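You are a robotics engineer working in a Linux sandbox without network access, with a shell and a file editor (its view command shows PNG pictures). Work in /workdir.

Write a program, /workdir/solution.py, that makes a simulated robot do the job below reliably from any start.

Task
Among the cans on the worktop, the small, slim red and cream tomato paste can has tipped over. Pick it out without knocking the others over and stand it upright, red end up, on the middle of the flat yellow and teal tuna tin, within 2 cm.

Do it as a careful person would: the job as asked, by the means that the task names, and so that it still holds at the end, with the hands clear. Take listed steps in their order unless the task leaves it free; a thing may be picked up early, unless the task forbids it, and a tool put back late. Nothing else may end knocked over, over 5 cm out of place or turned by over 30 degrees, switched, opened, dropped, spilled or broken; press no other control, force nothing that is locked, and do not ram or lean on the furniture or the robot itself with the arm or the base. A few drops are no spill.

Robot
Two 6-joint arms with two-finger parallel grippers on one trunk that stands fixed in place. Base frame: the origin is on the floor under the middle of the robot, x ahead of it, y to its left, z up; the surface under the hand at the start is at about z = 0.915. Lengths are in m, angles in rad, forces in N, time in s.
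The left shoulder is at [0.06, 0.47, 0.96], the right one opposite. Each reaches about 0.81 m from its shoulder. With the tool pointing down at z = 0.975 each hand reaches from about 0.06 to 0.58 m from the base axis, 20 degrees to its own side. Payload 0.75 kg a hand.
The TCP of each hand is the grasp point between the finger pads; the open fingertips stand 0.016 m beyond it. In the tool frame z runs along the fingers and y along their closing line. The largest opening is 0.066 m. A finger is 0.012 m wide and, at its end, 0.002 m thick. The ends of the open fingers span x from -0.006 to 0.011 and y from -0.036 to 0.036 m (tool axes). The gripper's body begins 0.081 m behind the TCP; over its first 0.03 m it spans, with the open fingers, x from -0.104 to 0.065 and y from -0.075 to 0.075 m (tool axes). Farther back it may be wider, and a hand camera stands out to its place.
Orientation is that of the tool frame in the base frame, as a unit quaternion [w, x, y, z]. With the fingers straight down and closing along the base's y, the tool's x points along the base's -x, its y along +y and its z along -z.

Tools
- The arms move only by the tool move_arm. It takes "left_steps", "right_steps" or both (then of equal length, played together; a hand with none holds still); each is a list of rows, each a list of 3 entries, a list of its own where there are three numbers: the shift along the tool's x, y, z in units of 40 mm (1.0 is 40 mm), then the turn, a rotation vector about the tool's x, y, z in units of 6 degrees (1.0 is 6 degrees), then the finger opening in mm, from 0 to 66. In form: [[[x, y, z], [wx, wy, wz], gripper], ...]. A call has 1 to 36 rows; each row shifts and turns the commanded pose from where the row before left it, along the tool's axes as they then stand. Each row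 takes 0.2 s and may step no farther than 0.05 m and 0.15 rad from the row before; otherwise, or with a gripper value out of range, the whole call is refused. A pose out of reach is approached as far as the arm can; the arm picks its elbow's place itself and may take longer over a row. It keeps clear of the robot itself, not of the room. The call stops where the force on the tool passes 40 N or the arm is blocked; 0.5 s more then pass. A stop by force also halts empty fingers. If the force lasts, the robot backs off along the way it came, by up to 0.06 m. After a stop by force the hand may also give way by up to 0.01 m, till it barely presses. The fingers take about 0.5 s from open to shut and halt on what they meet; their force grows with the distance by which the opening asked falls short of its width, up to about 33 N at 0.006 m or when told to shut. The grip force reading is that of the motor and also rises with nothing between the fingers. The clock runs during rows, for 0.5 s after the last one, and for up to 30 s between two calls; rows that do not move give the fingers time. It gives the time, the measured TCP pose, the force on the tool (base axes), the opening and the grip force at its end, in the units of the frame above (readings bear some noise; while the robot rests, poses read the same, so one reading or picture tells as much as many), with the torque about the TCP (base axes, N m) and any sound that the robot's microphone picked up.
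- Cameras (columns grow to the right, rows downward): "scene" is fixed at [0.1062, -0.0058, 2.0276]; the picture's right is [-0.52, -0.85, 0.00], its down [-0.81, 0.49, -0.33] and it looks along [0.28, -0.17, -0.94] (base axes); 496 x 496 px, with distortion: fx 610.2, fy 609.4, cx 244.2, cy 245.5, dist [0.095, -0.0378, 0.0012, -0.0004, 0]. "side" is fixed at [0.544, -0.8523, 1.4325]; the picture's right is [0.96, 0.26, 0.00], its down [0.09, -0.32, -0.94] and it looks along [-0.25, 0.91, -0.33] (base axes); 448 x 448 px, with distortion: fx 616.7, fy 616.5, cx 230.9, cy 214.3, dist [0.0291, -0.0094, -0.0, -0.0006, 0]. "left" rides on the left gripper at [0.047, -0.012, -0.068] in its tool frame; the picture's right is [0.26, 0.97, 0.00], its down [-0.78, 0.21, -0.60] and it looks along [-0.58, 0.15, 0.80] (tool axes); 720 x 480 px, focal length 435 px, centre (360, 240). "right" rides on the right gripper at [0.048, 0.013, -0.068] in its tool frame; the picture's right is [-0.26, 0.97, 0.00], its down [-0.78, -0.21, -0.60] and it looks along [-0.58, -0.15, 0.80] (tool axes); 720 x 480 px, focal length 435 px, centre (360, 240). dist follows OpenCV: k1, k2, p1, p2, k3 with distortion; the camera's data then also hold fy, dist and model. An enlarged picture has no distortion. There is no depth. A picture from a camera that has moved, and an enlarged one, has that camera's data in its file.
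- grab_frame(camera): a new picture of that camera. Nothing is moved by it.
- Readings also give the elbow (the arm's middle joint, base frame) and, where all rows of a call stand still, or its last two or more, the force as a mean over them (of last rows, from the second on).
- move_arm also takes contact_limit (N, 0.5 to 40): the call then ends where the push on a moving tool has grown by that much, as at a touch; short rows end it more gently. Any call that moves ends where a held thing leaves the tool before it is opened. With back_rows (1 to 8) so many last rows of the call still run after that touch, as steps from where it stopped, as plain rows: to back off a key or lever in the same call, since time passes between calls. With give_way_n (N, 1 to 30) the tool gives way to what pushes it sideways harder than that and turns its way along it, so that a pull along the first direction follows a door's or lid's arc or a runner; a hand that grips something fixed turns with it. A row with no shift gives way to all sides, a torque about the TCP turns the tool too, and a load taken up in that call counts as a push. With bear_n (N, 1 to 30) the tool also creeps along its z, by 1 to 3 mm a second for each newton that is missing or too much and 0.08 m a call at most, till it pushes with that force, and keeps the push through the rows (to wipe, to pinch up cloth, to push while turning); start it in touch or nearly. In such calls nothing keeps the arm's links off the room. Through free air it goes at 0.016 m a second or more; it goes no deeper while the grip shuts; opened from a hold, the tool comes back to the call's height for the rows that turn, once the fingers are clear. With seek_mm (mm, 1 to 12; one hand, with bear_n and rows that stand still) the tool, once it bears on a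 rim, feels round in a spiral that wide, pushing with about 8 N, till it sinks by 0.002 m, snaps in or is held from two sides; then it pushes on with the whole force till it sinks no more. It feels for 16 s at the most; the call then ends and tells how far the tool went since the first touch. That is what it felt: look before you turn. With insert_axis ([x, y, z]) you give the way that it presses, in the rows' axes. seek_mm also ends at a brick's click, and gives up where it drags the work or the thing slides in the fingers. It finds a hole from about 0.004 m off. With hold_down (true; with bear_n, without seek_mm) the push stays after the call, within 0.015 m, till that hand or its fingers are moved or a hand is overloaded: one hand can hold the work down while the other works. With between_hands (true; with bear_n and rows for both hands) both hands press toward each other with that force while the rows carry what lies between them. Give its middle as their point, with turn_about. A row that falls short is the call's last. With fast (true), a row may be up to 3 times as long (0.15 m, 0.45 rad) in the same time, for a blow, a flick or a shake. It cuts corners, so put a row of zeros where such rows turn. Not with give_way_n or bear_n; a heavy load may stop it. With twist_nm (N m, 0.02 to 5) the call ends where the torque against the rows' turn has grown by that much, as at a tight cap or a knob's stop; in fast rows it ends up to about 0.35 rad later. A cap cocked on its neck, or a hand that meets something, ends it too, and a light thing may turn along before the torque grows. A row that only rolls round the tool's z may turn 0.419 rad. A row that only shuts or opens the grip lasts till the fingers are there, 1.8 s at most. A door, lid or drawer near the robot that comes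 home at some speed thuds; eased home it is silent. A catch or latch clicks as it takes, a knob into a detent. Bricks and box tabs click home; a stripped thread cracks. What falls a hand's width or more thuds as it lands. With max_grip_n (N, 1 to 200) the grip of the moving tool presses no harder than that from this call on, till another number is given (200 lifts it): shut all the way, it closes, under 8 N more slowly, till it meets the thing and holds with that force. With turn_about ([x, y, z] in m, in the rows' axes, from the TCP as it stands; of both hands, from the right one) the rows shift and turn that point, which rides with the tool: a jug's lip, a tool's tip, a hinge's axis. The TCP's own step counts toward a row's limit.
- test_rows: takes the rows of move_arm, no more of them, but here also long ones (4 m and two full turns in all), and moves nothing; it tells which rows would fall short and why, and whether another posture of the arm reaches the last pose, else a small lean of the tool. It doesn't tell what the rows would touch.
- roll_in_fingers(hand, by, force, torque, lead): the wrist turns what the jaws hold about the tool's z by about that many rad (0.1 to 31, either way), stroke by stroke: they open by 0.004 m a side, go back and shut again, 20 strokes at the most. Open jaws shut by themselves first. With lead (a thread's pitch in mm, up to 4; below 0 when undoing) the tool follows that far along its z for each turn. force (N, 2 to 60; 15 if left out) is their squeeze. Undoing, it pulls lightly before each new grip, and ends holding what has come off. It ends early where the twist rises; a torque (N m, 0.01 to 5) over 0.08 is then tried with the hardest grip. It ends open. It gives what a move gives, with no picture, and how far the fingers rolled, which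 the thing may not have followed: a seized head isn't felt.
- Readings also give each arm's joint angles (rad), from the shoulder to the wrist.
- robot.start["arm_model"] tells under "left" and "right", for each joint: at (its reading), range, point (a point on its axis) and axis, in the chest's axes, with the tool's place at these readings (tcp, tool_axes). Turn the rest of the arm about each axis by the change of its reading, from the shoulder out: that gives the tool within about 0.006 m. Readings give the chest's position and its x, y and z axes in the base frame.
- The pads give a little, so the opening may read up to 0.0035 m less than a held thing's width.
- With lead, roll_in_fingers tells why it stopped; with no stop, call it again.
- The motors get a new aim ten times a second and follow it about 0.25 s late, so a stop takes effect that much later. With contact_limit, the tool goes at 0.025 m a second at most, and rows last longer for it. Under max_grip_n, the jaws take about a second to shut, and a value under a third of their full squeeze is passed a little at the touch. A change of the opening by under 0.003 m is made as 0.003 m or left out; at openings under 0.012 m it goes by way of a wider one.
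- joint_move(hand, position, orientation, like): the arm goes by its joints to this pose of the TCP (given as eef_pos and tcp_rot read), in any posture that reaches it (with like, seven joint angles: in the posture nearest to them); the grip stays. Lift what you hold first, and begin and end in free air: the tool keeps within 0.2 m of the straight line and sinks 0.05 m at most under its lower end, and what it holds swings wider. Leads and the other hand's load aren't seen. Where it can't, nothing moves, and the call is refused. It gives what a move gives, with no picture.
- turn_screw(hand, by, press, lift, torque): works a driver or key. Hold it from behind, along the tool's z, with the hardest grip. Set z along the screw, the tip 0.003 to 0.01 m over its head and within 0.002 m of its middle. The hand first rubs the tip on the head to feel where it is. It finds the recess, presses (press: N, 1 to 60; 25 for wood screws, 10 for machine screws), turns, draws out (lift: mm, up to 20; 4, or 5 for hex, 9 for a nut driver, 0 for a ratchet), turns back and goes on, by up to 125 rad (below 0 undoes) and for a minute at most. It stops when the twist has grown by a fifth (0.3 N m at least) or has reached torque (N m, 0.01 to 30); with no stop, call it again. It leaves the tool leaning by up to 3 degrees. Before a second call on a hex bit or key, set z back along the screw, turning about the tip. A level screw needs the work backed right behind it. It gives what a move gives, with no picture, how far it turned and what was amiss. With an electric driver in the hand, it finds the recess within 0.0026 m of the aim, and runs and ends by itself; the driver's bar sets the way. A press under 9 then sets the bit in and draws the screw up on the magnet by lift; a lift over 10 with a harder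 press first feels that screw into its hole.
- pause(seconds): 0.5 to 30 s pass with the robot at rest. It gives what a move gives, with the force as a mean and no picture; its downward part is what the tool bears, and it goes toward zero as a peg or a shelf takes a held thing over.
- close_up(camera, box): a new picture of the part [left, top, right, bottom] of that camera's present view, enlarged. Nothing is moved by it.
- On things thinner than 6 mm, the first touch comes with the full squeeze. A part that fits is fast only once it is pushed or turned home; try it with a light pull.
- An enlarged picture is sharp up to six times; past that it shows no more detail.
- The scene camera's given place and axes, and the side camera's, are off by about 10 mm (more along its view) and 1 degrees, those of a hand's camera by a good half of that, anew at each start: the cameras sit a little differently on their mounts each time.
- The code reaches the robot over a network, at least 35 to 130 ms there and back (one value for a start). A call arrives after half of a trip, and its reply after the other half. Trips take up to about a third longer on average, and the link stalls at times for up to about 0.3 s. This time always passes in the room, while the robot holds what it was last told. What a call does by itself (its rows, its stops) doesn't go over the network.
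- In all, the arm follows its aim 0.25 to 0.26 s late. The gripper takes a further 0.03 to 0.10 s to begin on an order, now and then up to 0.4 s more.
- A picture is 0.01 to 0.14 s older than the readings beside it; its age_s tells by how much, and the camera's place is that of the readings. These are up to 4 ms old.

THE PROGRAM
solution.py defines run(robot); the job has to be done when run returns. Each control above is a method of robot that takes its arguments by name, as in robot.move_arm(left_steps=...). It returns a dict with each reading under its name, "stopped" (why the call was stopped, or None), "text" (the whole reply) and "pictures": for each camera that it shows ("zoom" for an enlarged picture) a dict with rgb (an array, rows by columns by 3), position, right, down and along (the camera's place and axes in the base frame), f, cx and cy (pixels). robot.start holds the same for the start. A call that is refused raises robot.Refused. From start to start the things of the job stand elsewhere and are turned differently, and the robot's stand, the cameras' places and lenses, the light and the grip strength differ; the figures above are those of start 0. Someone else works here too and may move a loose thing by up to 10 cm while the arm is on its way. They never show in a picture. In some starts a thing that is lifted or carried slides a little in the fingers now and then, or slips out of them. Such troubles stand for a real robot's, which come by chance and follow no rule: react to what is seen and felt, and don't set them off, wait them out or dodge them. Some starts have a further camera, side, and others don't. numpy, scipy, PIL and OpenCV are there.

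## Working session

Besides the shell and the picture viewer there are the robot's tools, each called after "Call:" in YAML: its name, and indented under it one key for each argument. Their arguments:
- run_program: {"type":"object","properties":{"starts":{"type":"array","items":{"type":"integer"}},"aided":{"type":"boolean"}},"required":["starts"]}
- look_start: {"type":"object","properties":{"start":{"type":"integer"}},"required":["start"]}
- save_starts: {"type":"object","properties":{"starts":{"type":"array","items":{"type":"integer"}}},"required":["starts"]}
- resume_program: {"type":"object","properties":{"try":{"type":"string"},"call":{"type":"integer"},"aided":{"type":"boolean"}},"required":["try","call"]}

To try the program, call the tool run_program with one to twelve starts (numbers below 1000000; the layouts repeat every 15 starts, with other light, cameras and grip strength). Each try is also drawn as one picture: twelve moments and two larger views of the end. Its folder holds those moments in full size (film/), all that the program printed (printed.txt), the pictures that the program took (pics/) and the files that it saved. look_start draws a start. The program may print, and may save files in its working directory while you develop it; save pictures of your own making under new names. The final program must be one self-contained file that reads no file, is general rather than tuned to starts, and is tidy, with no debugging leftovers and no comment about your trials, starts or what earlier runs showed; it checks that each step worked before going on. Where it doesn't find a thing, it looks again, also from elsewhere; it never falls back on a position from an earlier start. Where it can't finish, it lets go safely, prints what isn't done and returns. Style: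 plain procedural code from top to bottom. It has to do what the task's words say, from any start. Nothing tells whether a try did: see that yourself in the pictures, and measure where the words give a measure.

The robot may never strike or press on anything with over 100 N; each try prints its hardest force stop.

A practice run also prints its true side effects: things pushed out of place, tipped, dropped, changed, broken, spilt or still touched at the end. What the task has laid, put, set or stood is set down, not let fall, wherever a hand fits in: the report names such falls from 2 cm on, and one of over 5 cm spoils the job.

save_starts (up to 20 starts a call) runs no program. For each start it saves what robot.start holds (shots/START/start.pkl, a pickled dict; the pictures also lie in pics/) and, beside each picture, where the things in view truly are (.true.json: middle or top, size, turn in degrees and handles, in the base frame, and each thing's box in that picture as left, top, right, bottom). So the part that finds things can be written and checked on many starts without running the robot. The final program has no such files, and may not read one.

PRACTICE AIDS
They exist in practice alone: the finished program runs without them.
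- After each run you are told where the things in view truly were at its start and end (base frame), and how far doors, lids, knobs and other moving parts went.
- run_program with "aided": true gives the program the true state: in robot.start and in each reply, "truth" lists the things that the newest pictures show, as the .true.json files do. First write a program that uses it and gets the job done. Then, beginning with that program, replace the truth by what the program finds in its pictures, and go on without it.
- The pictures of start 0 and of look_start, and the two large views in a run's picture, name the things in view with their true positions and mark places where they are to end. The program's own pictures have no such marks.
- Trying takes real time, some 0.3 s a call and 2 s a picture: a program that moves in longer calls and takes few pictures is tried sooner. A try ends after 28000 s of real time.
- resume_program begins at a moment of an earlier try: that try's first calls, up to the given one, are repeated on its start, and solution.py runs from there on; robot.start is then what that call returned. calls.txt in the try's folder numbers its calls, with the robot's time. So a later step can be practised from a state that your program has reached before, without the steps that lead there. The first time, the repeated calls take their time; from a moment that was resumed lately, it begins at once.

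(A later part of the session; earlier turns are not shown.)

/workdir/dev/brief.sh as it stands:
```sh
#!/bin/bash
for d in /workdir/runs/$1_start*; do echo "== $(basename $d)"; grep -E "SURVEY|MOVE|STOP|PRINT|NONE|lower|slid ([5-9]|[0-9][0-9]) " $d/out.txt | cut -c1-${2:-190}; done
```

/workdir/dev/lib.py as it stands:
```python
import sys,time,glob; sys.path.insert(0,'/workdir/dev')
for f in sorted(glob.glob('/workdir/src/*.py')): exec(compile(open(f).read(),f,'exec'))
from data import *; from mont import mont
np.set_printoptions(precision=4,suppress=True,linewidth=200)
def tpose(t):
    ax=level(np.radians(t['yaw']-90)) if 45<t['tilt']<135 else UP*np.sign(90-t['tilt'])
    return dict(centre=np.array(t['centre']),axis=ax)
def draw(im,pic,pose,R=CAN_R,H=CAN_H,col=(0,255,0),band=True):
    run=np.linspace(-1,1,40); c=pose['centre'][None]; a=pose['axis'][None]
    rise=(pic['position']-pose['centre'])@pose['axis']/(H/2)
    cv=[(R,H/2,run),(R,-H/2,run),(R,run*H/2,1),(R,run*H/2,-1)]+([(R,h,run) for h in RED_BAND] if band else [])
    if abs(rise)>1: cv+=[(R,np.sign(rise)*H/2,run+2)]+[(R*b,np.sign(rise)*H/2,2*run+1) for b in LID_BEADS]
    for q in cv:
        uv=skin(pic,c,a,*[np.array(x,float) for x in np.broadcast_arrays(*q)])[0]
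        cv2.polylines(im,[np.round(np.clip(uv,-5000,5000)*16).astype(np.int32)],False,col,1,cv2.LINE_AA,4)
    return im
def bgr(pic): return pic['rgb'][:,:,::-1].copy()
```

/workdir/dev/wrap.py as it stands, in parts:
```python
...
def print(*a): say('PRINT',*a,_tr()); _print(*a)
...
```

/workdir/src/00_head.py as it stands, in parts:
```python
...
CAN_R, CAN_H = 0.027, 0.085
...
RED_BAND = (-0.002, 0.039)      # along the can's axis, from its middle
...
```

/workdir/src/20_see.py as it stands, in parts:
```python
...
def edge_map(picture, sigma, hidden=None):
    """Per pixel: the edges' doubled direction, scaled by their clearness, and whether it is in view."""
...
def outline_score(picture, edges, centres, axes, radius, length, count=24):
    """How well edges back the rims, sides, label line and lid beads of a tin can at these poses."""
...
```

```bash
cd /workdir; dev/brief.sh 015 260 | sed -n '/start12/,/start13/p' | head -70
```

```text
== 015_start12
   0.0 SURVEY [0.4849 0.1131 0.942 ] [-1.   -0.01  0.  ] tin [ 0.4415 -0.1564  0.955 ] off inf TRUE [0.48, 0.106, 0.942] tilt 90 tin [0.436, -0.161, 0.935]
   0.0 MOVE left lean 32 from v0 to -15 goal [0.45   0.     0.9575] lift [-0.0212 -0.0002  0.0545] 0.1s
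  42.2 lower True [  0.1   0.2 -23. ] z [12, 3, 0, -5, -10, -13, -17, -21, -23, -23, -23, -23] fz [3, 3, 4, 4, 4, 4, 5, 9, 8, 5] sense [ 1  1  1 -1 -1  1] [ 1  1  1 -1 -1  1]
  51.9 SURVEY [0.4486 0.0009 0.9575] [-0. -0. -1.] tin [ 0.4415 -0.1562  0.955 ] off inf TRUE [0.449, -0.004, 0.957] tilt 0 tin [0.436, -0.161, 0.935]
  51.9 MOVE right lean 30 from 0 to v0 goal [ 0.425 -0.325  0.942] lift [-0.0866 -0.0007  0.065 ] 0.1s
  74.8 held slid 9 [ 4. -1.  9.] -150 w 0.0531
 103.5 lower False [ -0.6   1.6 -63.5] z [2, -2, 0, -4, -8, -12, -16, -20, -23, -28, -33, -36, -41, -44, -48, -52, -56, -59, -64] fz [-10, 6, 6, 5, 6, 5, 5, 6, 6, 5, 6, 5, 5, 5, 5, 5, 4] sense [ 1 -1 -1 -1 -1 -1] [ 1  1  1 -1 -1 -1]
 126.2 lower True [ -0.4   2.  -25.2] z [34, 6, 0, -4, -7, -11, -16, -19, -23, -25, -25, -25, -25] fz [-6, 4, 5, 4, 3, 5, 5, 6, 10, 9, 0] sense [ 1  1 -1  1  1  1] [ 1  1  1 -1 -1  1]
 129.5 PRINT Starting over: nothing bears the can. TRUE [0.441, 0.003, 0.957] tilt 0 tin [0.436, -0.161, 0.935]
 134.5 SURVEY [0.446  0.0094 0.9575] [0. 0. 1.] tin [ 0.4414 -0.1562  0.955 ] off inf TRUE [0.441, 0.003, 0.957] tilt 0 tin [0.436, -0.161, 0.935]
 134.5 MOVE right lean 45 from 16 to 16 goal [ 0.4414 -0.1562  0.9975] lift [-0.0272 -0.0079  0.068 ] 0.1s
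 176.9 lower True [  2.1   0.  -26.1] z [5, 3, 0, -3, -7, -11, -15, -18, -22, -26, -26, -26, -26] fz [3, 6, 6, 6, 6, 6, 5, 6, 9, 12, 0] sense [-1  1  1  1 -1 -1] [-1  1  1 -1 -1  1]
 185.1 SURVEY [ 0.4363 -0.166   0.9975] [-0. -0. -1.] tin [ 0.442  -0.1547  0.955 ] off inf TRUE [0.438, -0.162, 0.997] tilt 0 tin [0.436, -0.161, 0.935]
 185.1 MOVE right lean 30 from 4 to v0 goal [ 0.425 -0.325  0.942] lift [-0.0346 -0.0024  0.028 ] 0.1s
 193.7 PRINT Starting over: the can is not where it was. TRUE [0.438, -0.162, 0.997] tilt 0 tin [0.436, -0.161, 0.935]
 198.8 SURVEY [ 0.4363 -0.166   0.9975] [-0. -0. -1.] tin [ 0.442  -0.1547  0.955 ] off inf TRUE [0.438, -0.162, 0.997] tilt 0 tin [0.436, -0.161, 0.935]
 198.8 MOVE right lean 30 from 4 to v0 goal [ 0.425 -0.325  0.942] lift [-0.0346 -0.0024  0.028 ] 0.1s
 216.6 held slid 8 [12.  0. -5.] -150 w 0.0493
 222.9 #82 near NONE
 245.1 lower False [  1.   -0.2 -61.7] z [0, -1, 0, -2, -7, -10, -13, -18, -22, -25, -29, -34, -37, -41, -46, -50, -54, -57, -62] fz [-8, 5, 5, 5, 5, 5, 5, 5, 5, 5, 5, 5, 4, 5, 5, 5, 5] sense [-1  1 -1 -1  1 -1] [-1  1  1 -1 -1 -1]
 265.1 lower True [  3.2   0.  -26.7] z [-4, 4, 0, -3, -8, -11, -15, -18, -22, -26, -26, -27, -27] fz [-6, 4, 5, 5, 5, 6, 5, 6, 9, 10, 2] sense [-1  1 -1  1 -1 -1] [-1  1  1 -1 -1  1]
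 268.4 PRINT Starting over: nothing bears the can. TRUE [0.45, -0.167, 0.997] tilt 0 tin [0.436, -0.161, 0.935]
 272.2 SURVEY [ 0.4493 -0.1708  0.9975] [-0. -0. -1.] tin [ 0.4421 -0.1543  0.955 ] off inf TRUE [0.45, -0.167, 0.997] tilt 0 tin [0.436, -0.161, 0.935]
 272.2 MOVE right lean 30 from 73 to v0 goal [ 0.425 -0.325  0.942] lift [-0.0104 -0.033   0.028 ] 0.0s
 319.3 lower False [  1.9   0.5 -57.8] z [3, -2, 0, -2, -5, -9, -13, -16, -20, -24, -29, -32, -37, -41, -44, -48, -52, -55, -58] fz [-11, 4, 5, 5, 5, 4, 5, 5, 5, 5, 4, 6, 4, 5, 4, 4, 9] sense [-1 -1 -1  1  1  1] [-1  1  1  1 -1 -1]
 339.1 lower True [  1.3   2.5 -22.3] z [2, 0, 0, -2, -6, -10, -13, -18, -22, -22, -22, -22] fz [-5, 4, 5, 6, 6, 6, 6, 9, 11, 0] sense [ 1  1 -1  1 -1 -1] [ 1  1  1  1 -1 -1]
 342.9 PRINT Starting over: nothing bears the can. TRUE [0.45, -0.167, 0.997] tilt 0 tin [0.436, -0.161, 0.935]
 346.5 SURVEY [ 0.4554 -0.1624  0.9975] [0. 0. 1.] tin [ 0.4422 -0.1546  0.955 ] off 0.01534625295434561 TRUE [0.45, -0.167, 0.997] tilt 0 tin [0.436, -0.161, 0.935]
 346.5 MOVE right lean 45 from 73 to 73 goal [ 0.4422 -0.1546  0.9975] lift [-0.0083 -0.027   0.028 ] 0.0s
 383.9 lower True [  0.2   1.9 -24.5] z [5, 3, 0, -3, -7, -10, -14, -18, -21, -23, -24, -25, -24] fz [-6, 5, 6, 5, 6, 6, 5, 8, 10, 12, -1] sense [ 1  1 -1  1  1 -1] [ 1  1  1  1 -1 -1]
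 393.3 SURVEY [ 0.4376 -0.1592  0.9975] [-0. -0. -1.] tin [ 0.443  -0.1548  0.955 ] off inf TRUE [0.439, -0.156, 0.997] tilt 0 tin [0.436, -0.161, 0.935]
 393.3 MOVE right lean 30 from 4 to v0 goal [ 0.425 -0.325  0.942] lift [-0.0345 -0.0027  0.028 ] 0.0s
 409.2 held slid 7 [11.  0. -5.] -149 w 0.0495
 434.0 lower False [ -0.9   0.9 -64.9] z [72, 69, 0, -4, -7, -11, -16, -20, -25, -29, -32, -36, -40, -45, -48, -52, -56, -61, -65] fz [6, 4, 6, 5, 4, 5, 5, 5, 5, 4, 6, 6, 5, 4, 5, 5, 4] sense [ 1  1  1 -1 -1 -1] [ 1  1  1 -1 -1 -1]
 455.2 lower True [  1.    1.2 -25.4] z [1, 0, 0, -3, -7, -10, -14, -17, -21, -25, -25, -26, -25] fz [-5, 5, 5, 6, 5, 6, 5, 6, 8, 11, -1] sense [-1  1 -1  1 -1 -1] [-1  1  1 -1 -1  1]
 458.6 PRINT Starting over: nothing bears the can. TRUE [0.45, -0.157, 0.997] tilt 0 tin [0.436, -0.161, 0.935]
 462.1 SURVEY [ 0.449  -0.161   0.9975] [-0. -0. -1.] tin [ 0.442  -0.1554  0.955 ] off inf TRUE [0.45, -0.157, 0.997] tilt 0 tin [0.436, -0.161, 0.935]
 462.1 MOVE right lean 30 from 3 to v0 goal [ 0.425 -0.325  0.942] lift [-0.0346 -0.0021  0.028 ] 0.1s
 472.8 PRINT Starting over: the can is not where it was. TRUE [0.45, -0.157, 0.997] tilt 0 tin [0.436, -0.161, 0.935]
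 478.3 SURVEY [ 0.4488 -0.1608  0.9975] [-0. -0. -1.] tin [ 0.442  -0.1554  0.955 ] off inf TRUE [0.45, -0.157, 0.997] tilt 0 tin [0.436, -0.161, 0.935]
 478.3 MOVE right lean 30 from 73 to v0 goal [ 0.425 -0.325  0.942] lift [-0.0098 -0.0332  0.028 ] 0.0s
 524.5 lower False [  0.3  -1.2 -58. ] z [2, 1, 0, -4, -6, -9, -14, -18, -21, -26, -30, -34, -38, -42, -46, -50, -54, -58, -58] fz [-8, 4, 5, 6, 4, 5, 5, 4, 6, 5, 5, 4, 4, 5, 5, 6, 12] sense [-1  1 -1 -1  1 -1] [-1  1  1 -1 -1 -1]
 545.5 lower True [  1.8   3.3 -24.5] z [2, 1, 0, -2, -6, -11, -15, -18, -22, -24, -24, -24, -24] fz [-4, 6, 5, 5, 5, 5, 5, 8, 10, 12, 0] sense [ 1  1 -1  1 -1 -1] [ 1  1  1  1 -1 -1]
 550.1 PRINT Starting over: nothing bears the can. TRUE [0.451, -0.157, 0.997] tilt 0 tin [0.436, -0.161, 0.935]
 553.9 SURVEY [ 0.4503 -0.1604  0.9975] [-0. -0. -1.] tin [ 0.441 -0.155  0.955] off inf TRUE [0.451, -0.157, 0.997] tilt 0 tin [0.436, -0.161, 0.935]
 553.9 MOVE right lean 30 from 73 to v0 goal [ 0.425 -0.325  0.942] lift [-0.0099 -0.0332  0.028 ] 0.0s
 571.0 held slid 5 [ 4.  1. -1.] -144 w 0.0526
 596.5 lower False [ -1.7   1.8 -60.4] z [67, 70, 0, -4, -7, -12, -16, -19, -23, -27, -31, -35, -39, -44, -47, -51, -55, -59, -60] fz [5, 5, 5, 5, 5, 4, 4, 6, 5, 6, 5, 5, 4, 5, 4, 6, 12] sense [ 1  1  1 -1 -1 -1] [ 1  1  1 -1 -1 -1]
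 616.9 lower True [  1.2   1.5 -20.2] z [3, 3, 0, -2, -6, -10, -13, -17, -19, -20, -20, -20] fz [-6, 6, 5, 5, 6, 6, 7, 10, 11, -2] sense [ 1  1 -1 -1 -1  1] [ 1  1  1  1 -1 -1]
 620.7 PRINT Starting over: nothing bears the can. TRUE [0.45, -0.158, 0.997] tilt 0 tin [0.436, -0.161, 0.935]
 624.2 SURVEY [ 0.4557 -0.1534  0.9975] [0. 0. 1.] tin [ 0.4421 -0.1553  0.955 ] off 0.013723420178492601 TRUE [0.45, -0.158, 0.997] tilt 0 tin [0.436, -0.161, 0.935]
 624.2 MOVE right lean 45 from 39 to 39 goal [ 0.4421 -0.1553  0.9975] lift [-0.0221 -0.0177  0.028 ] 0.0s
 666.1 lower True [  2.    0.4 -24.9] z [3, -2, 0, -1, -5, -8, -12, -17, -21, -24, -24, -25, -25] fz [-2, 5, 6, 6, 6, 6, 7, 7, 9, 11, -2] sense [-1 -1  1  1 -1 -1] [-1  1  1 -1 -1  1]
 674.7 SURVEY [ 0.4473 -0.1551  0.9975] [0. 0. 1.] tin [ 0.4424 -0.1545  0.955 ] off 0.0049696314677437625 TRUE [0.442, -0.16, 0.997] tilt 0 tin [0.436, -0.161, 0.935]
 674.7 PRINT Done: the can stands on the tin, red end up, 5 mm off its middle. TRUE [0.442, -0.16, 0.997] tilt 0 tin [0.436, -0.161, 0.935]
== 015_start13
```

```bash
cd /workdir && cut -c1-200 runs/015_start6/out.txt | head -120
```

```text
   0.0 #1 can 1.69 [0.4191 0.1096 0.9366] [-1.    0.01  0.02] d [-1 -2 -5]
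   0.0 #2 tin 0.45 [ 0.5498 -0.272   0.9395] [-0.01  0.    1.  ] d [2 0 5]
   0.0 #3 tin 0.68 [ 0.3329 -0.1568  0.926 ] [0.02 0.03 1.  ] d [ 1 -1 -9]
   0.0 #4 tin 0.69 [0.5131 0.1223 0.8769] [ 0.   -0.03  1.  ] d [  1   6 -58]
   0.0 #5 tin 0.46 [ 0.5463 -0.0144  0.909 ] [-0.02 -0.    1.  ] d [  2   2 -26]
   0.0 #6 tin 0.47 [0.53   0.2524 0.9468] [-0.01 -0.03  1.  ] d [ 2 -4 12]
   0.0 #7 tin 0.34 [0.3565 0.2671 0.8932] [0.   0.01 1.  ] d [ -7   7 -42]
   0.0 SURVEY [0.4195 0.1091 0.942 ] [-1.    0.01  0.  ] tin [ 0.3345 -0.1547  0.955 ] off inf TRUE [0.43, 0.106, 0.942] tilt 90 tin [0.344, -0.163, 0.935]
   0.0 MOVE left lean 32 from v0 to -21 goal [0.375  0.     0.9575] lift [-0.0212  0.0002  0.0545] 0.1s
  10.5 #9 near 2.24 [0.4381 0.1203 0.9432] [-1.    0.04 -0.03] d [19 11  1]
  13.0 #10 near 2.36 [0.4377 0.1173 0.9426] [-1.    0.04 -0.03] d [ 0 -3 -1]
  15.2 #11 near 2.36 [0.4387 0.1118 0.9433] [-1.    0.04 -0.03] d [ 1 -6  1]
  19.0 #12 near 2.25 [0.4382 0.1093 0.9453] [-1.    0.04 -0.04] d [-1 -2  2]
  23.4 #13 near 2.40 [0.4375 0.1081 0.9467] [-1.    0.03 -0.04] d [0 0 2]
  23.4 held slid 2 [ 9. -0. -0.] 32 w 0.0522
  26.2 #15 near 2.30 [0.4162 0.1108 0.9928] [-1.    0.03 -0.03] d [0 0 0]
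  26.2 held slid 0 [ 9. -0. -1.] 32 w 0.0519
  30.5 #16 near 2.43 [0.4074 0.0673 1.0034] [-0.58 -0.77  0.28] d [ 1 -1  0]
  30.5 held slid 1 [ 9.  0. -1.] 32 w 0.0519
  35.2 #17 near 2.32 [ 0.3941 -0.0002  0.9883] [ 0.01 -0.    1.  ] d [ 0 -1  0]
  35.2 held slid 1 [ 8.  0. -0.] 31 w 0.0519
  43.6 lower True [ -0.1  -1.7 -19.5] z [10, 3, 0, -2, -6, -10, -15, -18, -19, -19, -19] fz [3, 4, 4, 5, 5, 4, 6, 9, 2] sense [ 1  1  1 -1 -1  1] [ 1  1  1 -1 -1  1]
  53.1 #19 can 1.26 [0.3762 0.0036 0.9894] [-0.09 -0.01 -1.  ] d [ 4  0 32]
  53.1 #20 tin 0.68 [ 0.333  -0.1566  0.9273] [0.01 0.03 1.  ] d [ 1 -1 -8]
  53.1 #21 tin 0.45 [ 0.5502 -0.2744  0.9314] [-0.01  0.01  1.  ] d [ 2 -2 -4]
  53.1 #22 tin 0.67 [0.513  0.1225 0.873 ] [ 0.01 -0.02  1.  ] d [  5   3 -62]
  53.1 #23 tin 0.47 [ 0.5463 -0.0147  0.9106] [-0.02  0.    1.  ] d [  2   1 -24]
  53.1 #24 tin 0.47 [0.53   0.2525 0.946 ] [-0.01 -0.03  1.  ] d [ 2 -3 11]
  53.1 #25 tin 0.35 [0.3567 0.2665 0.8951] [ 0. -0.  1.] d [ -7   7 -40]
  53.1 SURVEY [0.3729 0.003  0.9575] [-0. -0. -1.] tin [ 0.3344 -0.1548  0.955 ] off inf TRUE [0.386, -0.002, 0.957] tilt 0 tin [0.344, -0.163, 0.935]
  53.1 MOVE left lean 20 from -21 to v0 goal [0.325 0.05  0.942] lift [-0.035   0.0136  0.028 ] 0.5s
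  62.8 #27 near NONE
  62.8 #28 near NONE
  62.8 PRINT Starting over: the can is not where it was. TRUE [0.386, -0.002, 0.957] tilt 0 tin [0.344, -0.163, 0.935]
  69.1 #30 can 1.26 [0.3762 0.0036 0.9886] [-0.09 -0.01 -1.  ] d [ 4  0 31]
  69.1 #31 tin 0.69 [ 0.333  -0.1567  0.9268] [0.02 0.03 1.  ] d [ 1 -1 -8]
  69.1 #32 tin 0.45 [ 0.5503 -0.2742  0.9315] [-0.01  0.01  1.  ] d [ 2 -2 -4]
  69.1 #33 tin 0.67 [0.513  0.1226 0.8726] [ 0.01 -0.02  1.  ] d [  5   3 -62]
  69.1 #34 tin 0.43 [ 0.5458 -0.0153  0.9046] [-0.02 -0.    1.  ] d [  2   1 -30]
  69.1 #35 tin 0.46 [0.53   0.2524 0.9471] [-0.01 -0.03  1.  ] d [ 2 -4 12]
  69.1 #36 tin 0.34 [0.3567 0.2665 0.8954] [ 0.01 -0.    1.  ] d [ -7   7 -40]
  69.1 SURVEY [0.3729 0.003  0.9575] [-0. -0. -1.] tin [ 0.3345 -0.1547  0.955 ] off inf TRUE [0.386, -0.002, 0.957] tilt 0 tin [0.344, -0.163, 0.935]
  69.1 MOVE left lean 20 from -21 to v0 goal [0.325 0.05  0.942] lift [-0.035   0.0136  0.028 ] 0.5s
  78.4 #38 near 1.65 [ 0.3979 -0.014   1.0096] [ 0.04  0.03 -1.  ] d [ 25 -17  52]
  78.4 #39 near NONE
  78.4 PRINT Starting over: the can is not where it was. TRUE [0.386, -0.002, 0.957] tilt 0 tin [0.344, -0.163, 0.935]
  84.7 #41 can 1.26 [0.3762 0.0037 0.9885] [-0.09 -0.01 -1.  ] d [ 4  0 31]
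  84.7 #42 tin 0.68 [ 0.3333 -0.1561  0.9306] [0.02 0.04 1.  ] d [ 1  0 -4]
  84.7 #43 tin 0.45 [ 0.5501 -0.2733  0.9347] [-0.01  0.    1.  ] d [ 2 -1  0]
  84.7 #44 tin 0.64 [0.5125 0.1233 0.8668] [-0.01 -0.02  1.  ] d [  4   3 -68]
  84.7 #45 tin 0.47 [ 0.5463 -0.0147  0.9111] [-0.02  0.    1.  ] d [  2   1 -24]
  84.7 #46 tin 0.45 [0.53   0.2531 0.9433] [-0.01 -0.03  1.  ] d [ 2 -3  8]
  84.7 #47 tin 0.35 [0.3567 0.2665 0.8959] [0. 0. 1.] d [ -7   7 -39]
  84.7 SURVEY [0.3729 0.003  0.9575] [-0. -0. -1.] tin [ 0.3343 -0.1547  0.955 ] off inf TRUE [0.386, -0.002, 0.957] tilt 0 tin [0.344, -0.163, 0.935]
  84.7 MOVE left lean 20 from 14 to v0 goal [0.325 0.05  0.942] lift [-0.0365 -0.009   0.028 ] 0.5s
  94.9 #49 near NONE
  94.9 #50 near 2.08 [ 0.3863 -0.0058  1.0134] [ 0.1   0.06 -0.99] d [13 -9 56]
  94.9 PRINT Starting over: the can is not where it was. TRUE [0.386, -0.002, 0.957] tilt 0 tin [0.344, -0.163, 0.935]
 102.2 #52 can 1.26 [0.3762 0.0036 0.9888] [-0.09 -0.01 -1.  ] d [ 4  0 31]
 102.2 #53 tin 0.68 [ 0.3334 -0.1562  0.9303] [0.02 0.03 1.  ] d [ 1  0 -5]
 102.2 #54 tin 0.45 [ 0.5503 -0.2743  0.931 ] [-0.01  0.01  1.  ] d [ 2 -2 -4]
 102.2 #55 tin 0.66 [0.513  0.1225 0.8733] [ 0.01 -0.02  1.  ] d [  5   2 -62]
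 102.2 #56 tin 0.46 [ 0.5465 -0.0142  0.9114] [-0.03 -0.    1.  ] d [  2   2 -24]
 102.2 #57 tin 0.47 [0.53   0.2525 0.9463] [-0.01 -0.03  1.  ] d [ 2 -3 11]
 102.2 #58 tin 0.35 [0.3567 0.2666 0.8947] [ 0. -0.  1.] d [ -7   7 -40]
 102.2 SURVEY [0.3729 0.003  0.9575] [-0. -0. -1.] tin [ 0.3344 -0.1548  0.955 ] off inf TRUE [0.386, -0.002, 0.957] tilt 0 tin [0.344, -0.163, 0.935]
 102.2 MOVE left lean 20 from 14 to v0 goal [0.325 0.05  0.942] lift [-0.0365 -0.009   0.028 ] 0.5s
 112.7 #60 near NONE
 112.7 #61 near NONE
 112.7 PRINT Starting over: the can is not where it was. TRUE [0.386, -0.002, 0.957] tilt 0 tin [0.344, -0.163, 0.935]
 119.9 #63 can 1.26 [0.3762 0.0036 0.9886] [-0.09 -0.01 -1.  ] d [ 4  0 31]
 119.9 #64 tin 0.67 [ 0.333  -0.1567  0.9264] [0.01 0.03 1.  ] d [ 1 -1 -9]
 119.9 #65 tin 0.45 [ 0.55   -0.2735  0.9338] [-0.01  0.01  1.  ] d [ 2 -2 -1]
 119.9 #66 tin 0.66 [0.513  0.1225 0.873 ] [ 0.01 -0.02  1.  ] d [  5   3 -62]
 119.9 #67 tin 0.46 [ 0.5462 -0.0149  0.9078] [-0.02 -0.    1.  ] d [  2   1 -27]
 119.9 #68 tin 0.47 [0.53   0.2526 0.9461] [-0.01 -0.03  1.  ] d [ 2 -3 11]
 119.9 #69 tin 0.35 [0.3567 0.2665 0.8954] [ 0. -0.  1.] d [ -7   6 -40]
 119.9 SURVEY [0.3729 0.003  0.9575] [-0. -0. -1.] tin [ 0.3344 -0.1548  0.955 ] off inf TRUE [0.386, -0.002, 0.957] tilt 0 tin [0.344, -0.163, 0.935]
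 119.9 MOVE right lean 20 from 22 to v0 goal [ 0.375 -0.3    0.942] lift [-0.035  -0.0138  0.065 ] 0.4s
 129.2 #71 near 2.09 [ 0.3922 -0.0213  0.9805] [ 0.04 -0.01 -1.  ] d [ 19 -24  23]
 132.0 #72 near 2.40 [ 0.3943 -0.0213  0.9826] [-0. -0. -1.] d [2 0 2]
 134.4 #73 near 2.39 [ 0.3999 -0.0203  0.9858] [-0.04 -0.02 -1.  ] d [6 1 3]
 136.4 #74 near 2.42 [ 0.3973 -0.0189  0.9862] [-0.03 -0.   -1.  ] d [-3  1  0]
 139.8 #75 near 2.42 [ 0.3976 -0.0183  0.9882] [-0.02  0.   -1.  ] d [0 0 1]
 139.8 held slid 1 [ 7.  0. -0.] -159 w 0.0516
 142.9 #77 near 2.22 [ 0.3608 -0.0327  1.0436] [-0.03 -0.01 -1.  ] d [-1  0  0]
 142.9 held slid 1 [ 7.  1. -1.] -158 w 0.0516
 146.7 #78 near 2.35 [ 0.3741 -0.1565  1.056 ] [-0.48  0.2  -0.85] d [0 0 0]
 146.7 held slid 1 [ 8.  1. -1.] -158 w 0.0516
 150.8 #79 near NONE
 150.8 #80 near NONE
 150.8 held slid 0 [ 8.  1. -1.] -158 w 0.0516
 159.4 STOP stopped in row 1 (right hand): the held thing left the tool; the commanded pose is now the measured one
 159.4 PRINT Starting over: the right arm was stopped: stopped in row 1 (right hand): the held thing left the tool; the commanded pose is now the measured one. TRUE [0.352, -0.274, 0.957] tilt 0 tin [
 163.8 #82 can 1.29 [ 0.3388 -0.2676  0.9568] [0.03 0.01 1.  ] d [-1  0 -1]
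 163.8 #83 can 0.65 [0.2267 0.3773 0.9197] [-0.98  0.15  0.08] d [ -5   5 -22]
 163.8 #84 can 0.59 [ 0.4991 -0.1376  1.0146] [0.03 0.08 1.  ] d [-1 10 57]
 163.8 #85 can 0.36 [ 0.5446 -0.2442  0.9602] [-0.05 -0.12  0.99] d [1 4 3]
 163.8 #86 can 0.80 [0.5102 0.1105 1.0139] [-0.02 -0.04  1.  ] d [ 6  7 56]
 163.8 #87 can 0.58 [ 0.5408 -0.009   0.9428] [ 0.03 -0.01  1.  ] d [ -3   3 -15]
 163.8 #88 can 0.78 [0.37   0.2533 1.0193] [ 0.12 -0.17  0.98] d [  6 -11  62]
 163.8 #89 can 0.62 [0.5348 0.2602 0.9396] [-0.02 -0.16  0.99] d [  3   8 -18]
 163.8 #90 can 0.53 [ 0.3204 -0.2651  0.9688] [ 1.   -0.04 -0.07] d [ 4  7 27]
 163.8 #91 tin 0.67 [ 0.3327 -0.1561  0.9265] [0.01 0.02 1.  ] d [ 1  0 -9]
 163.8 #92 tin 0.44 [ 0.5503 -0.2745  0.9303] [-0.01  0.    1.  ] d [ 2 -2 -5]
 163.8 #93 tin 0.66 [0.513  0.1226 0.875 ] [-0.01 -0.02  1.  ] d [  5   3 -60]
 163.8 #94 tin 0.47 [ 0.5462 -0.0148  0.9125] [-0.02  0.    1.  ] d [  2   1 -22]
 163.8 #95 tin 0.46 [0.53   0.2526 0.9459] [-0.01 -0.03  1.  ] d [ 2 -3 11]
 163.8 #96 tin 0.34 [0.3569 0.2663 0.8966] [ 0.01 -0.    1.  ] d [ -7   6 -38]
 163.8 SURVEY [ 0.3389 -0.2674  0.9575] [0. 0. 1.] tin [ 0.3341 -0.1542  0.955 ] off inf TRUE [0.352, -0.274, 0.957] tilt 0 tin [0.344, -0.163, 0.935]
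 163.8 MOVE right lean 45 from 1 to 1 goal [ 0.3341 -0.1542  0.9975] lift [-0.0283 -0.0005  0.068 ] 0.0s
 177.4 #98 near 2.31 [ 0.344  -0.281   0.9415] [0.02 0.   1.  ] d [  5 -14 -16]
 180.3 #99 near 2.17 [ 0.3483 -0.2848  0.9445] [ 0.01 -0.    1.  ] d [ 4 -4  3]
 182.7 #100 near 2.12 [ 0.3527 -0.2871  0.9463] [ 0.03 -0.01  1.  ] d [ 4 -2  2]
 184.8 #101 near 2.03 [ 0.3531 -0.2854  0.9483] [ 0.05 -0.01  1.  ] d [0 2 2]
 188.9 #102 near 2.32 [ 0.3537 -0.2848  0.9516] [ 0.04 -0.01  1.  ] d [-1  0  3]
 188.9 held slid 3 [7. 0. 0.] 46 w 0.0522
 192.0 #104 near 2.30 [ 0.3223 -0.2868  1.0159] [ 0.05 -0.01  1.  ] d [-1  0  0]
 192.0 held slid 1 [ 7.  0. -0.] 46 w 0.0522
 194.5 #105 near 2.28 [ 0.3347 -0.2389  1.0144] [ 0.05 -0.    1.  ] d [1 0 0]
```

```bash
cd /workdir && cat dev/show.py; python3 dev/show.py 015_start6 19,27,38,50,71,79 m; grep -n " can " runs/015_start12/out.txt | grep "#" | cut -c1-120 | head -30
```

```text
exec(open('/workdir/dev/lib.py').read())
import pickle
d=sys.argv[1]; L=pickle.load(open(f'/workdir/runs/{d}/log.pkl','rb')); ims=[];lab=[]
for i in map(int,sys.argv[2].split(',')):
    e=L[i]; im=bgr(e['pic'])
    for f in e['fits']:
        cam=dict(f['cam'])
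        if f['pose'] is None: draw(im,cam,f['guess'],col=(0,0,255))
        elif f['kind']=='tin': draw(im,cam,f['pose'],TIN_R,TIN_H,band=False)
        else: draw(im,cam,f['pose'])
    if len(sys.argv)>3 and e['tag']=='scene' and not e['fits']:
        top,th=worktop_masks(e['pic'],worktop_tone(L[0]['pic']))
        for m,c in((top,(255,0,0)),(th,(0,255,0))): cv2.drawContours(im,cv2.findContours(m,cv2.RETR_LIST,cv2.CHAIN_APPROX_NONE)[0],-1,c,1)
    if im.shape[0]!=im.shape[1]: im=cv2.copyMakeBorder(im,0,im.shape[1]-im.shape[0],0,0,cv2.BORDER_CONSTANT)
    ims.append(im); lab.append(f"#{i} {e['t']:.1f}")
mont(ims,min(4,len(ims)),490,'pics/m.png',lab)
1:   0.0 #1 can 1.40 [0.4895 0.1119 0.9771] [-1.   -0.01  0.06] d [ 5  0 35]
23:  51.9 #19 can 1.13 [0.4517 0.0022 0.9758] [-0.14 -0.05 -0.99] d [ 0 -2 18]
24:  51.9 #20 can 0.63 [0.3061 0.3463 0.9898] [-0.98  0.01  0.18] d [ 14 -18  48]
25:  51.9 #21 can 0.78 [0.5767 0.1164 1.016 ] [ 0.01 -0.01  1.  ] d [-7  0 58]
26:  51.9 #22 can 0.58 [0.5937 0.2625 0.9485] [-0.03 -0.1   0.99] d [ 2  2 -9]
27:  51.9 #23 can 0.61 [ 0.6056 -0.0071  0.9499] [-0.04  0.02  1.  ] d [  2 -11  -8]
28:  51.9 #24 can 0.60 [0.2943 0.3872 0.9639] [-0.98 -0.11  0.16] d [10 -9 22]
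29:  51.9 #25 can 0.37 [ 0.6212 -0.2415  0.9993] [-0.04  0.07  1.  ] d [ 1 11 42]
30:  51.9 #26 can 0.62 [ 0.5665 -0.138   1.0075] [0.02 0.17 0.98] d [ 3 10 50]
31:  51.9 #27 can 0.71 [0.4291 0.2593 1.0099] [ 0.17 -0.12  0.98] d [ 5 -9 52]
56: 134.5 #43 can 1.07 [0.4498 0.0108 0.98  ] [0.01 0.   1.  ] d [ 2  3 22]
57: 134.5 #44 can 0.64 [0.3061 0.3458 0.99  ] [-0.98  0.02  0.19] d [ 14 -18  48]
58: 134.5 #45 can 0.75 [0.5769 0.1166 1.0193] [ 0.02 -0.02  1.  ] d [-7  1 62]
59: 134.5 #46 can 0.61 [0.5912 0.2607 0.9639] [ 0.06 -0.13  0.99] d [-1  1  6]
60: 134.5 #47 can 0.62 [ 0.6056 -0.0072  0.9494] [-0.04  0.02  1.  ] d [  2 -11  -8]
61: 134.5 #48 can 0.34 [ 0.6208 -0.2381  1.0095] [-0.03  0.06  1.  ] d [ 1 14 52]
62: 134.5 #49 can 0.58 [0.3008 0.3835 0.9817] [-0.99 -0.11  0.12] d [ 17 -13  40]
63: 134.5 #50 can 0.72 [0.4292 0.2591 1.0109] [ 0.17 -0.13  0.98] d [ 5 -9 53]
64: 134.5 #51 can 0.62 [ 0.5666 -0.1372  1.0108] [0.02 0.17 0.98] d [ 3 11 53]
81: 185.1 #65 can 1.29 [ 0.4394 -0.1621  1.0142] [-0.16 -0.2  -0.97] d [ 3  2 57]
89: 198.8 #72 can 1.29 [ 0.4396 -0.1618  1.0153] [-0.16 -0.2  -0.97] d [ 4  2 58]
115: 272.2 #89 can 1.29 [ 0.4529 -0.1658  1.018 ] [-0.14 -0.21 -0.97] d [ 1  6 60]
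140: 346.5 #105 can 1.06 [ 0.458  -0.1588  1.0129] [0.01 0.   1.  ] d [10 13 55]
141: 346.5 #106 can 0.60 [ 0.4468 -0.1548  0.9454] [ 0.2   0.96 -0.2 ] d [-1  5  3]
142: 346.5 #107 can 0.64 [0.3047 0.3468 0.9857] [-0.98  0.02  0.19] d [ 13 -17  44]
143: 346.5 #108 can 0.76 [0.577  0.1166 1.0195] [ 0.02 -0.02  1.  ] d [-7  1 62]
144: 346.5 #109 can 0.62 [0.5936 0.2631 0.9504] [-0.03 -0.11  0.99] d [ 2  3 -7]
145: 346.5 #110 can 0.37 [ 0.6223 -0.2474  0.9805] [-0.06  0.06  1.  ] d [ 2  5 23]
146: 346.5 #111 can 0.60 [ 0.6054 -0.0041  0.991 ] [-0.05  0.04  1.  ] d [ 1 -8 33]
147: 346.5 #112 can 0.60 [ 0.5662 -0.1381  1.0058] [0.02 0.17 0.99] d [ 2 10 48]
```

View /workdir/pics/m.png

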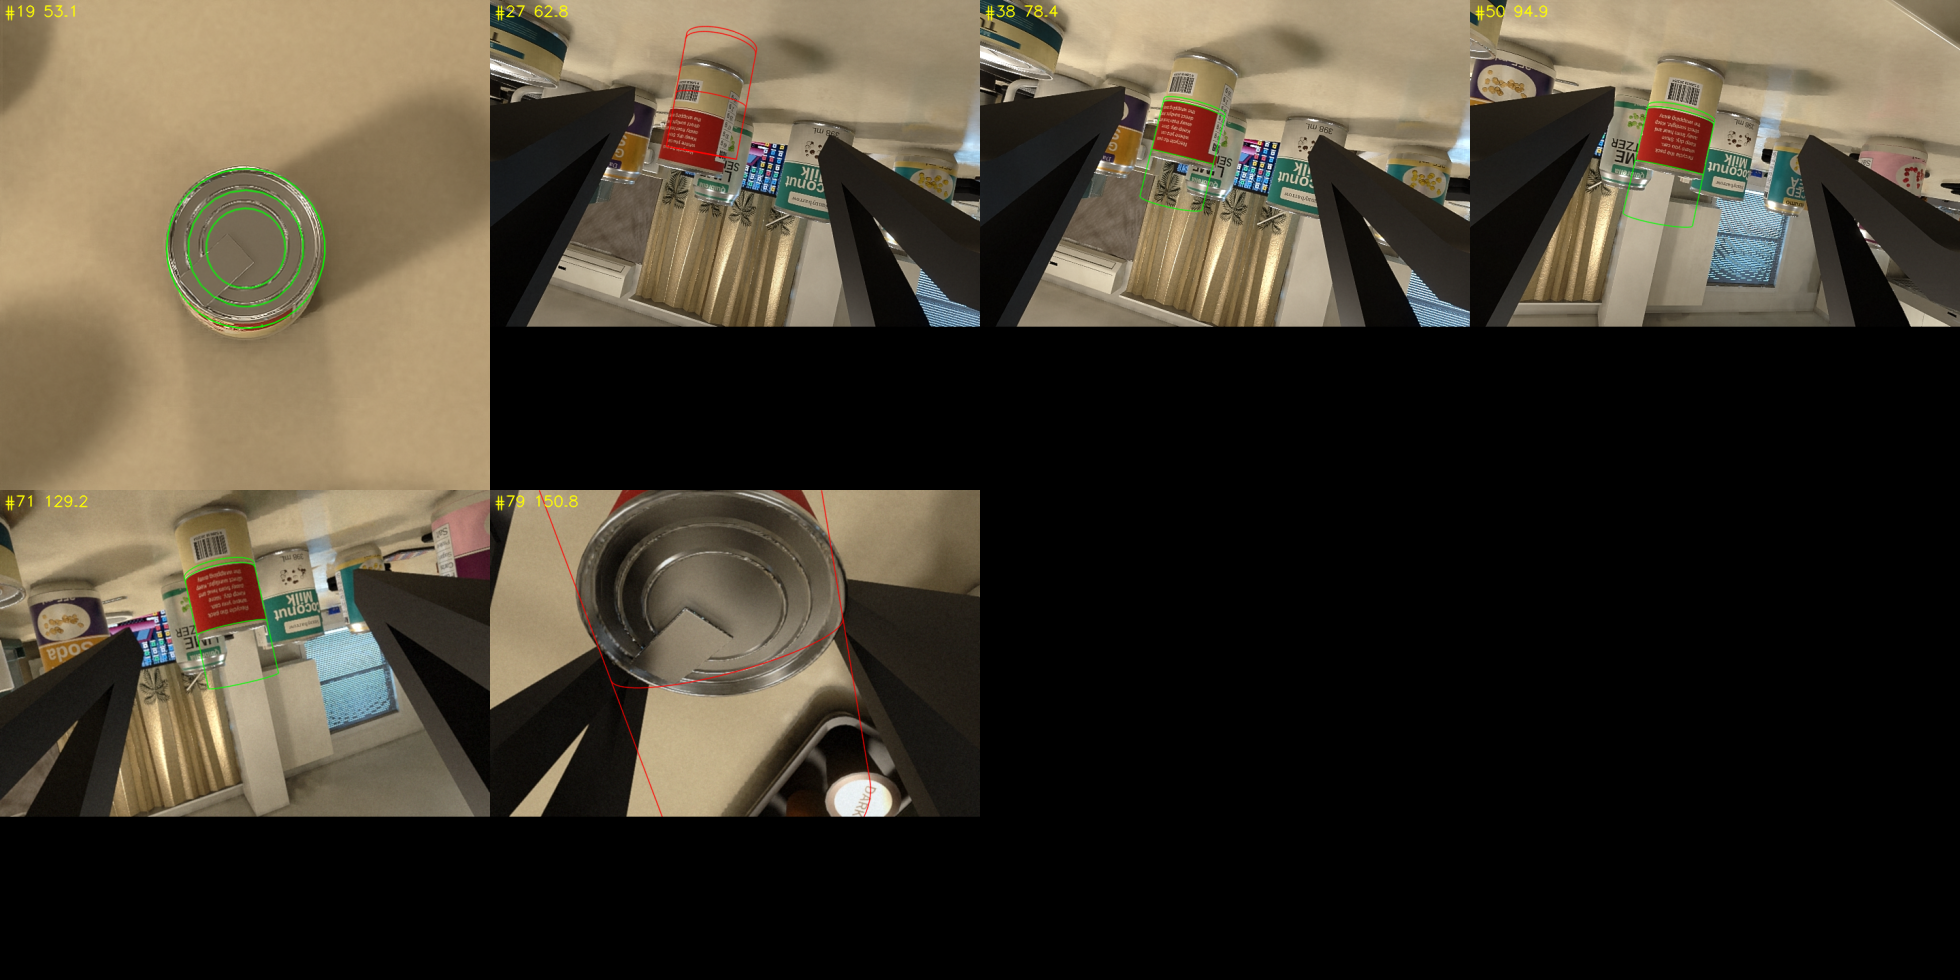

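```bash
cd /workdir && cat dev/lib.py dev/data.py | head -80; cat > dev/t_mirror.py <<'EOF'
exec(open('/workdir/dev/lib.py').read())
import pickle,glob
rows=[]
for d in sorted(glob.glob('/workdir/runs/01[1235]_start*')):
    try: L=pickle.load(open(d+'/log.pkl','rb'))
    except Exception: continue
    for i,e in enumerate(L):
        for f in e['fits']:
            if f['kind']!='near' or f['pose'] is None: continue
            pic=dict(f['cam'],rgb=e['pic']['rgb']); p=f['pose']
            c=np.array([p['centre'],p['centre']+p['axis']*sum(RED_BAND)]); a=np.array([p['axis'],-p['axis']])
            s=outline_score(pic,edge_map(pic,2.0),c,a,CAN_R,CAN_H)
            rows.append((d.split('/')[-1],i,s[0],s[1],'pinch' in f['guess'],p['axis'][2],np.linalg.norm(p['centre']-pic['position']),f['args'][0]))
rows.sort(key=lambda r:r[2]-r[3])
for r in rows[:75]: print(r[0],r[1],'%.2f %.2f  diff %.2f'%(r[2],r[3],r[2]-r[3]),'held' if r[4] else '    ','az %.2f dist %.2f aside %.3f'%r[5:])
print(len(rows))
EOF
python3 dev/t_mirror.py
```

```text
import sys,time,glob; sys.path.insert(0,'/workdir/dev')
for f in sorted(glob.glob('/workdir/src/*.py')): exec(compile(open(f).read(),f,'exec'))
from data import *; from mont import mont
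np.set_printoptions(precision=4,suppress=True,linewidth=200)
def tpose(t):
    ax=level(np.radians(t['yaw']-90)) if 45<t['tilt']<135 else UP*np.sign(90-t['tilt'])
    return dict(centre=np.array(t['centre']),axis=ax)
def draw(im,pic,pose,R=CAN_R,H=CAN_H,col=(0,255,0),band=True):
    run=np.linspace(-1,1,40); c=pose['centre'][None]; a=pose['axis'][None]
    rise=(pic['position']-pose['centre'])@pose['axis']/(H/2)
    cv=[(R,H/2,run),(R,-H/2,run),(R,run*H/2,1),(R,run*H/2,-1)]+([(R,h,run) for h in RED_BAND] if band else [])
    if abs(rise)>1: cv+=[(R,np.sign(rise)*H/2,run+2)]+[(R*b,np.sign(rise)*H/2,2*run+1) for b in LID_BEADS]
    for q in cv:
        uv=skin(pic,c,a,*[np.array(x,float) for x in np.broadcast_arrays(*q)])[0]
        cv2.polylines(im,[np.round(np.clip(uv,-5000,5000)*16).astype(np.int32)],False,col,1,cv2.LINE_AA,4)
    return im
def bgr(pic): return pic['rgb'][:,:,::-1].copy()
import pickle,glob,json,numpy as np,cv2
def logs(pat='runs/00[78]_start*'):
    out=[]
    for d in sorted(glob.glob('/workdir/'+pat)):
        try: L=pickle.load(open(d+'/log.pkl','rb'))
        except FileNotFoundError: continue
        for e in L: e['start']=int(d.split('start')[-1]); e['run']=d; out.append(e)
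    return out
def fake_zoom(pic,P,half):
    d=np.array(P)-pic['position']; z=d@pic['along']; n=496
    u=pic['cx']+pic['f']*d@pic['right']/z; v=pic['cy']+pic['f']*d@pic['down']/z
    w=min(pic['f']*half/z,n/2); u=np.clip(u,w,n-w); v=np.clip(v,w,n-w); k=n/2/w
    new=dict(pic); new['f']=pic['f']*k; new['cx']=(pic['cx']-(u-w))*k; new['cy']=(pic['cy']-(v-w))*k
    K=np.array([[pic['f'],0,pic['cx']-.5],[0,pic['fy'],pic['cy']-.5],[0,0,1]]); K2=np.array([[new['f'],0,new['cx']-.5],[0,new['f'],new['cy']-.5],[0,0,1]])
    m=cv2.initUndistortRectifyMap(K,pic['dist'],None,K2,(n,n),cv2.CV_32FC1); new['rgb']=cv2.remap(pic['rgb'],m[0],m[1],cv2.INTER_CUBIC,borderMode=cv2.BORDER_REPLICATE)
    for k in('dist','fy','model'): new.pop(k)
    return new
def shots(rng=range(40)):
    out=[]
    for i in rng:
        s=pickle.load(open(f'/workdir/shots/{i}/start.pkl','rb'))
        T=json.load(open(glob.glob(f'/workdir/shots/{i}/pics/*scene.true.json')[0]))
        T=[v for v in T.values() if isinstance(v,list) and v and isinstance(v[0],dict)][0]
        out.append(dict(tag='0survey',start=i,s=s,pic=fake_zoom(s['pictures']['scene'],[0.42,-0.03,0.94],0.40),truth={t['name']:t for t in T}))
    return outTraceback (most recent call last):
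  File "/workdir/dev/t_mirror.py", line 13, in <module>
    rows.append((d.split('/')[-1],i,s[0],s[1],'pinch' in f['guess'],p['axis'][2],np.linalg.norm(p['centre']-pic['position']),f['args'][0]))
                                                                                                                             ~^^^^^^^^
KeyError: 'args'
```

```bash
cd /workdir && sed -i "s/f\['args'\]\[0\]/f.get('args',[0])[0]/" dev/t_mirror.py && python3 dev/t_mirror.py
```

```text
015_start6 50 0.38 0.74  diff -0.36      az -0.99 dist 0.24 aside 0.031
015_start6 73 0.57 0.85  diff -0.28      az -1.00 dist 0.14 aside 0.008
015_start6 71 0.38 0.66  diff -0.28      az -1.00 dist 0.23 aside 0.022
015_start6 38 0.23 0.51  diff -0.27      az -1.00 dist 0.26 aside 0.022
015_start12 172 0.38 0.65  diff -0.26      az -1.00 dist 0.13 aside 0.008
015_start12 156 0.40 0.66  diff -0.26      az -1.00 dist 0.13 aside 0.008
015_start12 68 0.36 0.62  diff -0.25      az -1.00 dist 0.22 aside 0.022
015_start12 94 0.39 0.61  diff -0.23      az -1.00 dist 0.13 aside 0.008
015_start12 146 0.41 0.61  diff -0.20      az -1.00 dist 0.21 aside 0.022
015_start12 154 0.55 0.73  diff -0.18      az -1.00 dist 0.22 aside 0.022
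015_start12 75 0.43 0.61  diff -0.18      az -0.99 dist 0.23 aside 0.022
015_start12 170 0.54 0.72  diff -0.17      az -1.00 dist 0.22 aside 0.022
015_start12 130 0.47 0.62  diff -0.14      az -0.99 dist 0.22 aside 0.022
015_start12 92 0.57 0.69  diff -0.12      az -1.00 dist 0.22 aside 0.022
011_start1 27 0.57 0.68  diff -0.11      az 1.00 dist 0.10 aside 0.000
015_start6 72 0.53 0.63  diff -0.09      az -1.00 dist 0.17 aside 0.009
015_start12 32 0.41 0.48  diff -0.07      az -1.00 dist 0.13 aside 0.008
015_start12 77 0.48 0.54  diff -0.07      az -1.00 dist 0.15 aside 0.008
015_start12 149 0.50 0.56  diff -0.06      az -1.00 dist 0.16 aside 0.011
011_start2 125 0.53 0.58  diff -0.05      az 1.00 dist 0.12 aside 0.000
011_start2 126 0.53 0.58  diff -0.05      az 1.00 dist 0.12 aside 0.000
015_start12 148 0.53 0.55  diff -0.02      az -1.00 dist 0.16 aside 0.008
015_start12 31 0.55 0.56  diff -0.02      az -1.00 dist 0.17 aside 0.009
015_start12 132 0.54 0.55  diff -0.01      az -1.00 dist 0.14 aside 0.008
015_start12 155 0.60 0.61  diff -0.01      az -1.00 dist 0.17 aside 0.009
015_start6 74 0.57 0.56  diff 0.01      az -1.00 dist 0.10 aside 0.005
015_start12 171 0.59 0.57  diff 0.02      az -1.00 dist 0.17 aside 0.009
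015_start12 93 0.59 0.56  diff 0.03      az -1.00 dist 0.17 aside 0.009
013_start0 38 0.63 0.60  diff 0.03      az 1.00 dist 0.12 aside 0.005
015_start12 157 0.51 0.46  diff 0.04      az -1.00 dist 0.11 aside 0.005
013_start0 39 0.62 0.57  diff 0.05 held az 1.00 dist 0.09 aside 0.012
015_start14 26 0.65 0.60  diff 0.05 held az 1.00 dist 0.09 aside 0.012
015_start14 30 0.70 0.64  diff 0.06 held az 1.00 dist 0.09 aside 0.012
012_start2 35 0.63 0.57  diff 0.06      az 1.00 dist 0.12 aside 0.005
015_start12 173 0.50 0.44  diff 0.06      az -1.00 dist 0.11 aside 0.005
015_start12 57 0.61 0.55  diff 0.07      az 1.00 dist 0.11 aside 0.005
015_start12 161 0.55 0.48  diff 0.07 held az -0.60 dist 0.07 aside 0.012
012_start2 40 0.67 0.60  diff 0.07 held az 1.00 dist 0.08 aside 0.012
012_start5 25 0.65 0.57  diff 0.08      az 1.00 dist 0.12 aside 0.005
015_start7 43 0.77 0.69  diff 0.08 held az 1.00 dist 0.07 aside 0.012
015_start10 42 0.68 0.60  diff 0.08 held az 0.99 dist 0.09 aside 0.012
012_start2 39 0.66 0.58  diff 0.08 held az 0.99 dist 0.08 aside 0.012
015_start7 42 0.81 0.72  diff 0.09      az 1.00 dist 0.11 aside 0.005
015_start12 99 0.56 0.47  diff 0.09 held az -0.62 dist 0.07 aside 0.012
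015_start4 31 0.59 0.50  diff 0.09      az 1.00 dist 0.25 aside 0.009
015_start7 47 0.75 0.66  diff 0.09 held az 1.00 dist 0.07 aside 0.012
015_start10 45 0.66 0.57  diff 0.10 held az 1.00 dist 0.09 aside 0.012
013_start0 53 0.69 0.59  diff 0.10 held az 1.00 dist 0.08 aside 0.012
015_start12 177 0.58 0.49  diff 0.10 held az -0.61 dist 0.07 aside 0.012
013_start0 41 0.66 0.56  diff 0.10 held az 1.00 dist 0.09 aside 0.012
015_start12 102 0.57 0.46  diff 0.10 held az -0.60 dist 0.07 aside 0.012
012_start9 34 0.66 0.56  diff 0.10 held az 0.99 dist 0.08 aside 0.012
015_start7 45 0.74 0.64  diff 0.10 held az 1.00 dist 0.07 aside 0.012
013_start0 49 0.79 0.68  diff 0.11      az 1.00 dist 0.12 aside 0.005
015_start10 46 0.68 0.57  diff 0.11 held az 1.00 dist 0.09 aside 0.012
015_start12 178 0.58 0.47  diff 0.11 held az 0.00 dist 0.07 aside 0.012
012_start0 29 0.74 0.63  diff 0.11 held az 1.00 dist 0.08 aside 0.012
015_start12 162 0.58 0.47  diff 0.11 held az 0.00 dist 0.07 aside 0.012
011_start2 59 0.66 0.54  diff 0.12      az 1.00 dist 0.09 aside 0.000
012_start9 36 0.69 0.57  diff 0.12 held az 0.99 dist 0.08 aside 0.012
015_start7 46 0.77 0.65  diff 0.12 held az 1.00 dist 0.07 aside 0.012
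015_start12 100 0.53 0.41  diff 0.12 held az 0.01 dist 0.07 aside 0.012
015_start14 28 0.71 0.59  diff 0.12 held az 1.00 dist 0.09 aside 0.012
011_start2 28 0.67 0.54  diff 0.13      az 1.00 dist 0.09 aside 0.000
012_start5 42 0.71 0.58  diff 0.13 held az 1.00 dist 0.08 aside 0.012
015_start4 16 0.73 0.60  diff 0.13 held az 0.26 dist 0.08 aside 0.012
012_start2 36 0.73 0.60  diff 0.13 held az 1.00 dist 0.08 aside 0.012
015_start11 28 0.68 0.55  diff 0.13      az 1.00 dist 0.12 aside 0.005
012_start0 30 0.73 0.59  diff 0.13 held az 1.00 dist 0.08 aside 0.012
012_start9 37 0.70 0.57  diff 0.13 held az 0.99 dist 0.08 aside 0.012
015_start10 44 0.70 0.57  diff 0.13 held az 0.99 dist 0.09 aside 0.012
013_start0 54 0.76 0.62  diff 0.13 held az 1.00 dist 0.08 aside 0.012
015_start13 29 0.78 0.65  diff 0.13 held az 1.00 dist 0.08 aside 0.012
015_start14 25 0.61 0.47  diff 0.13      az 1.00 dist 0.12 aside 0.005
011_start2 61 0.65 0.52  diff 0.13      az 1.00 dist 0.09 aside 0.000
449
```

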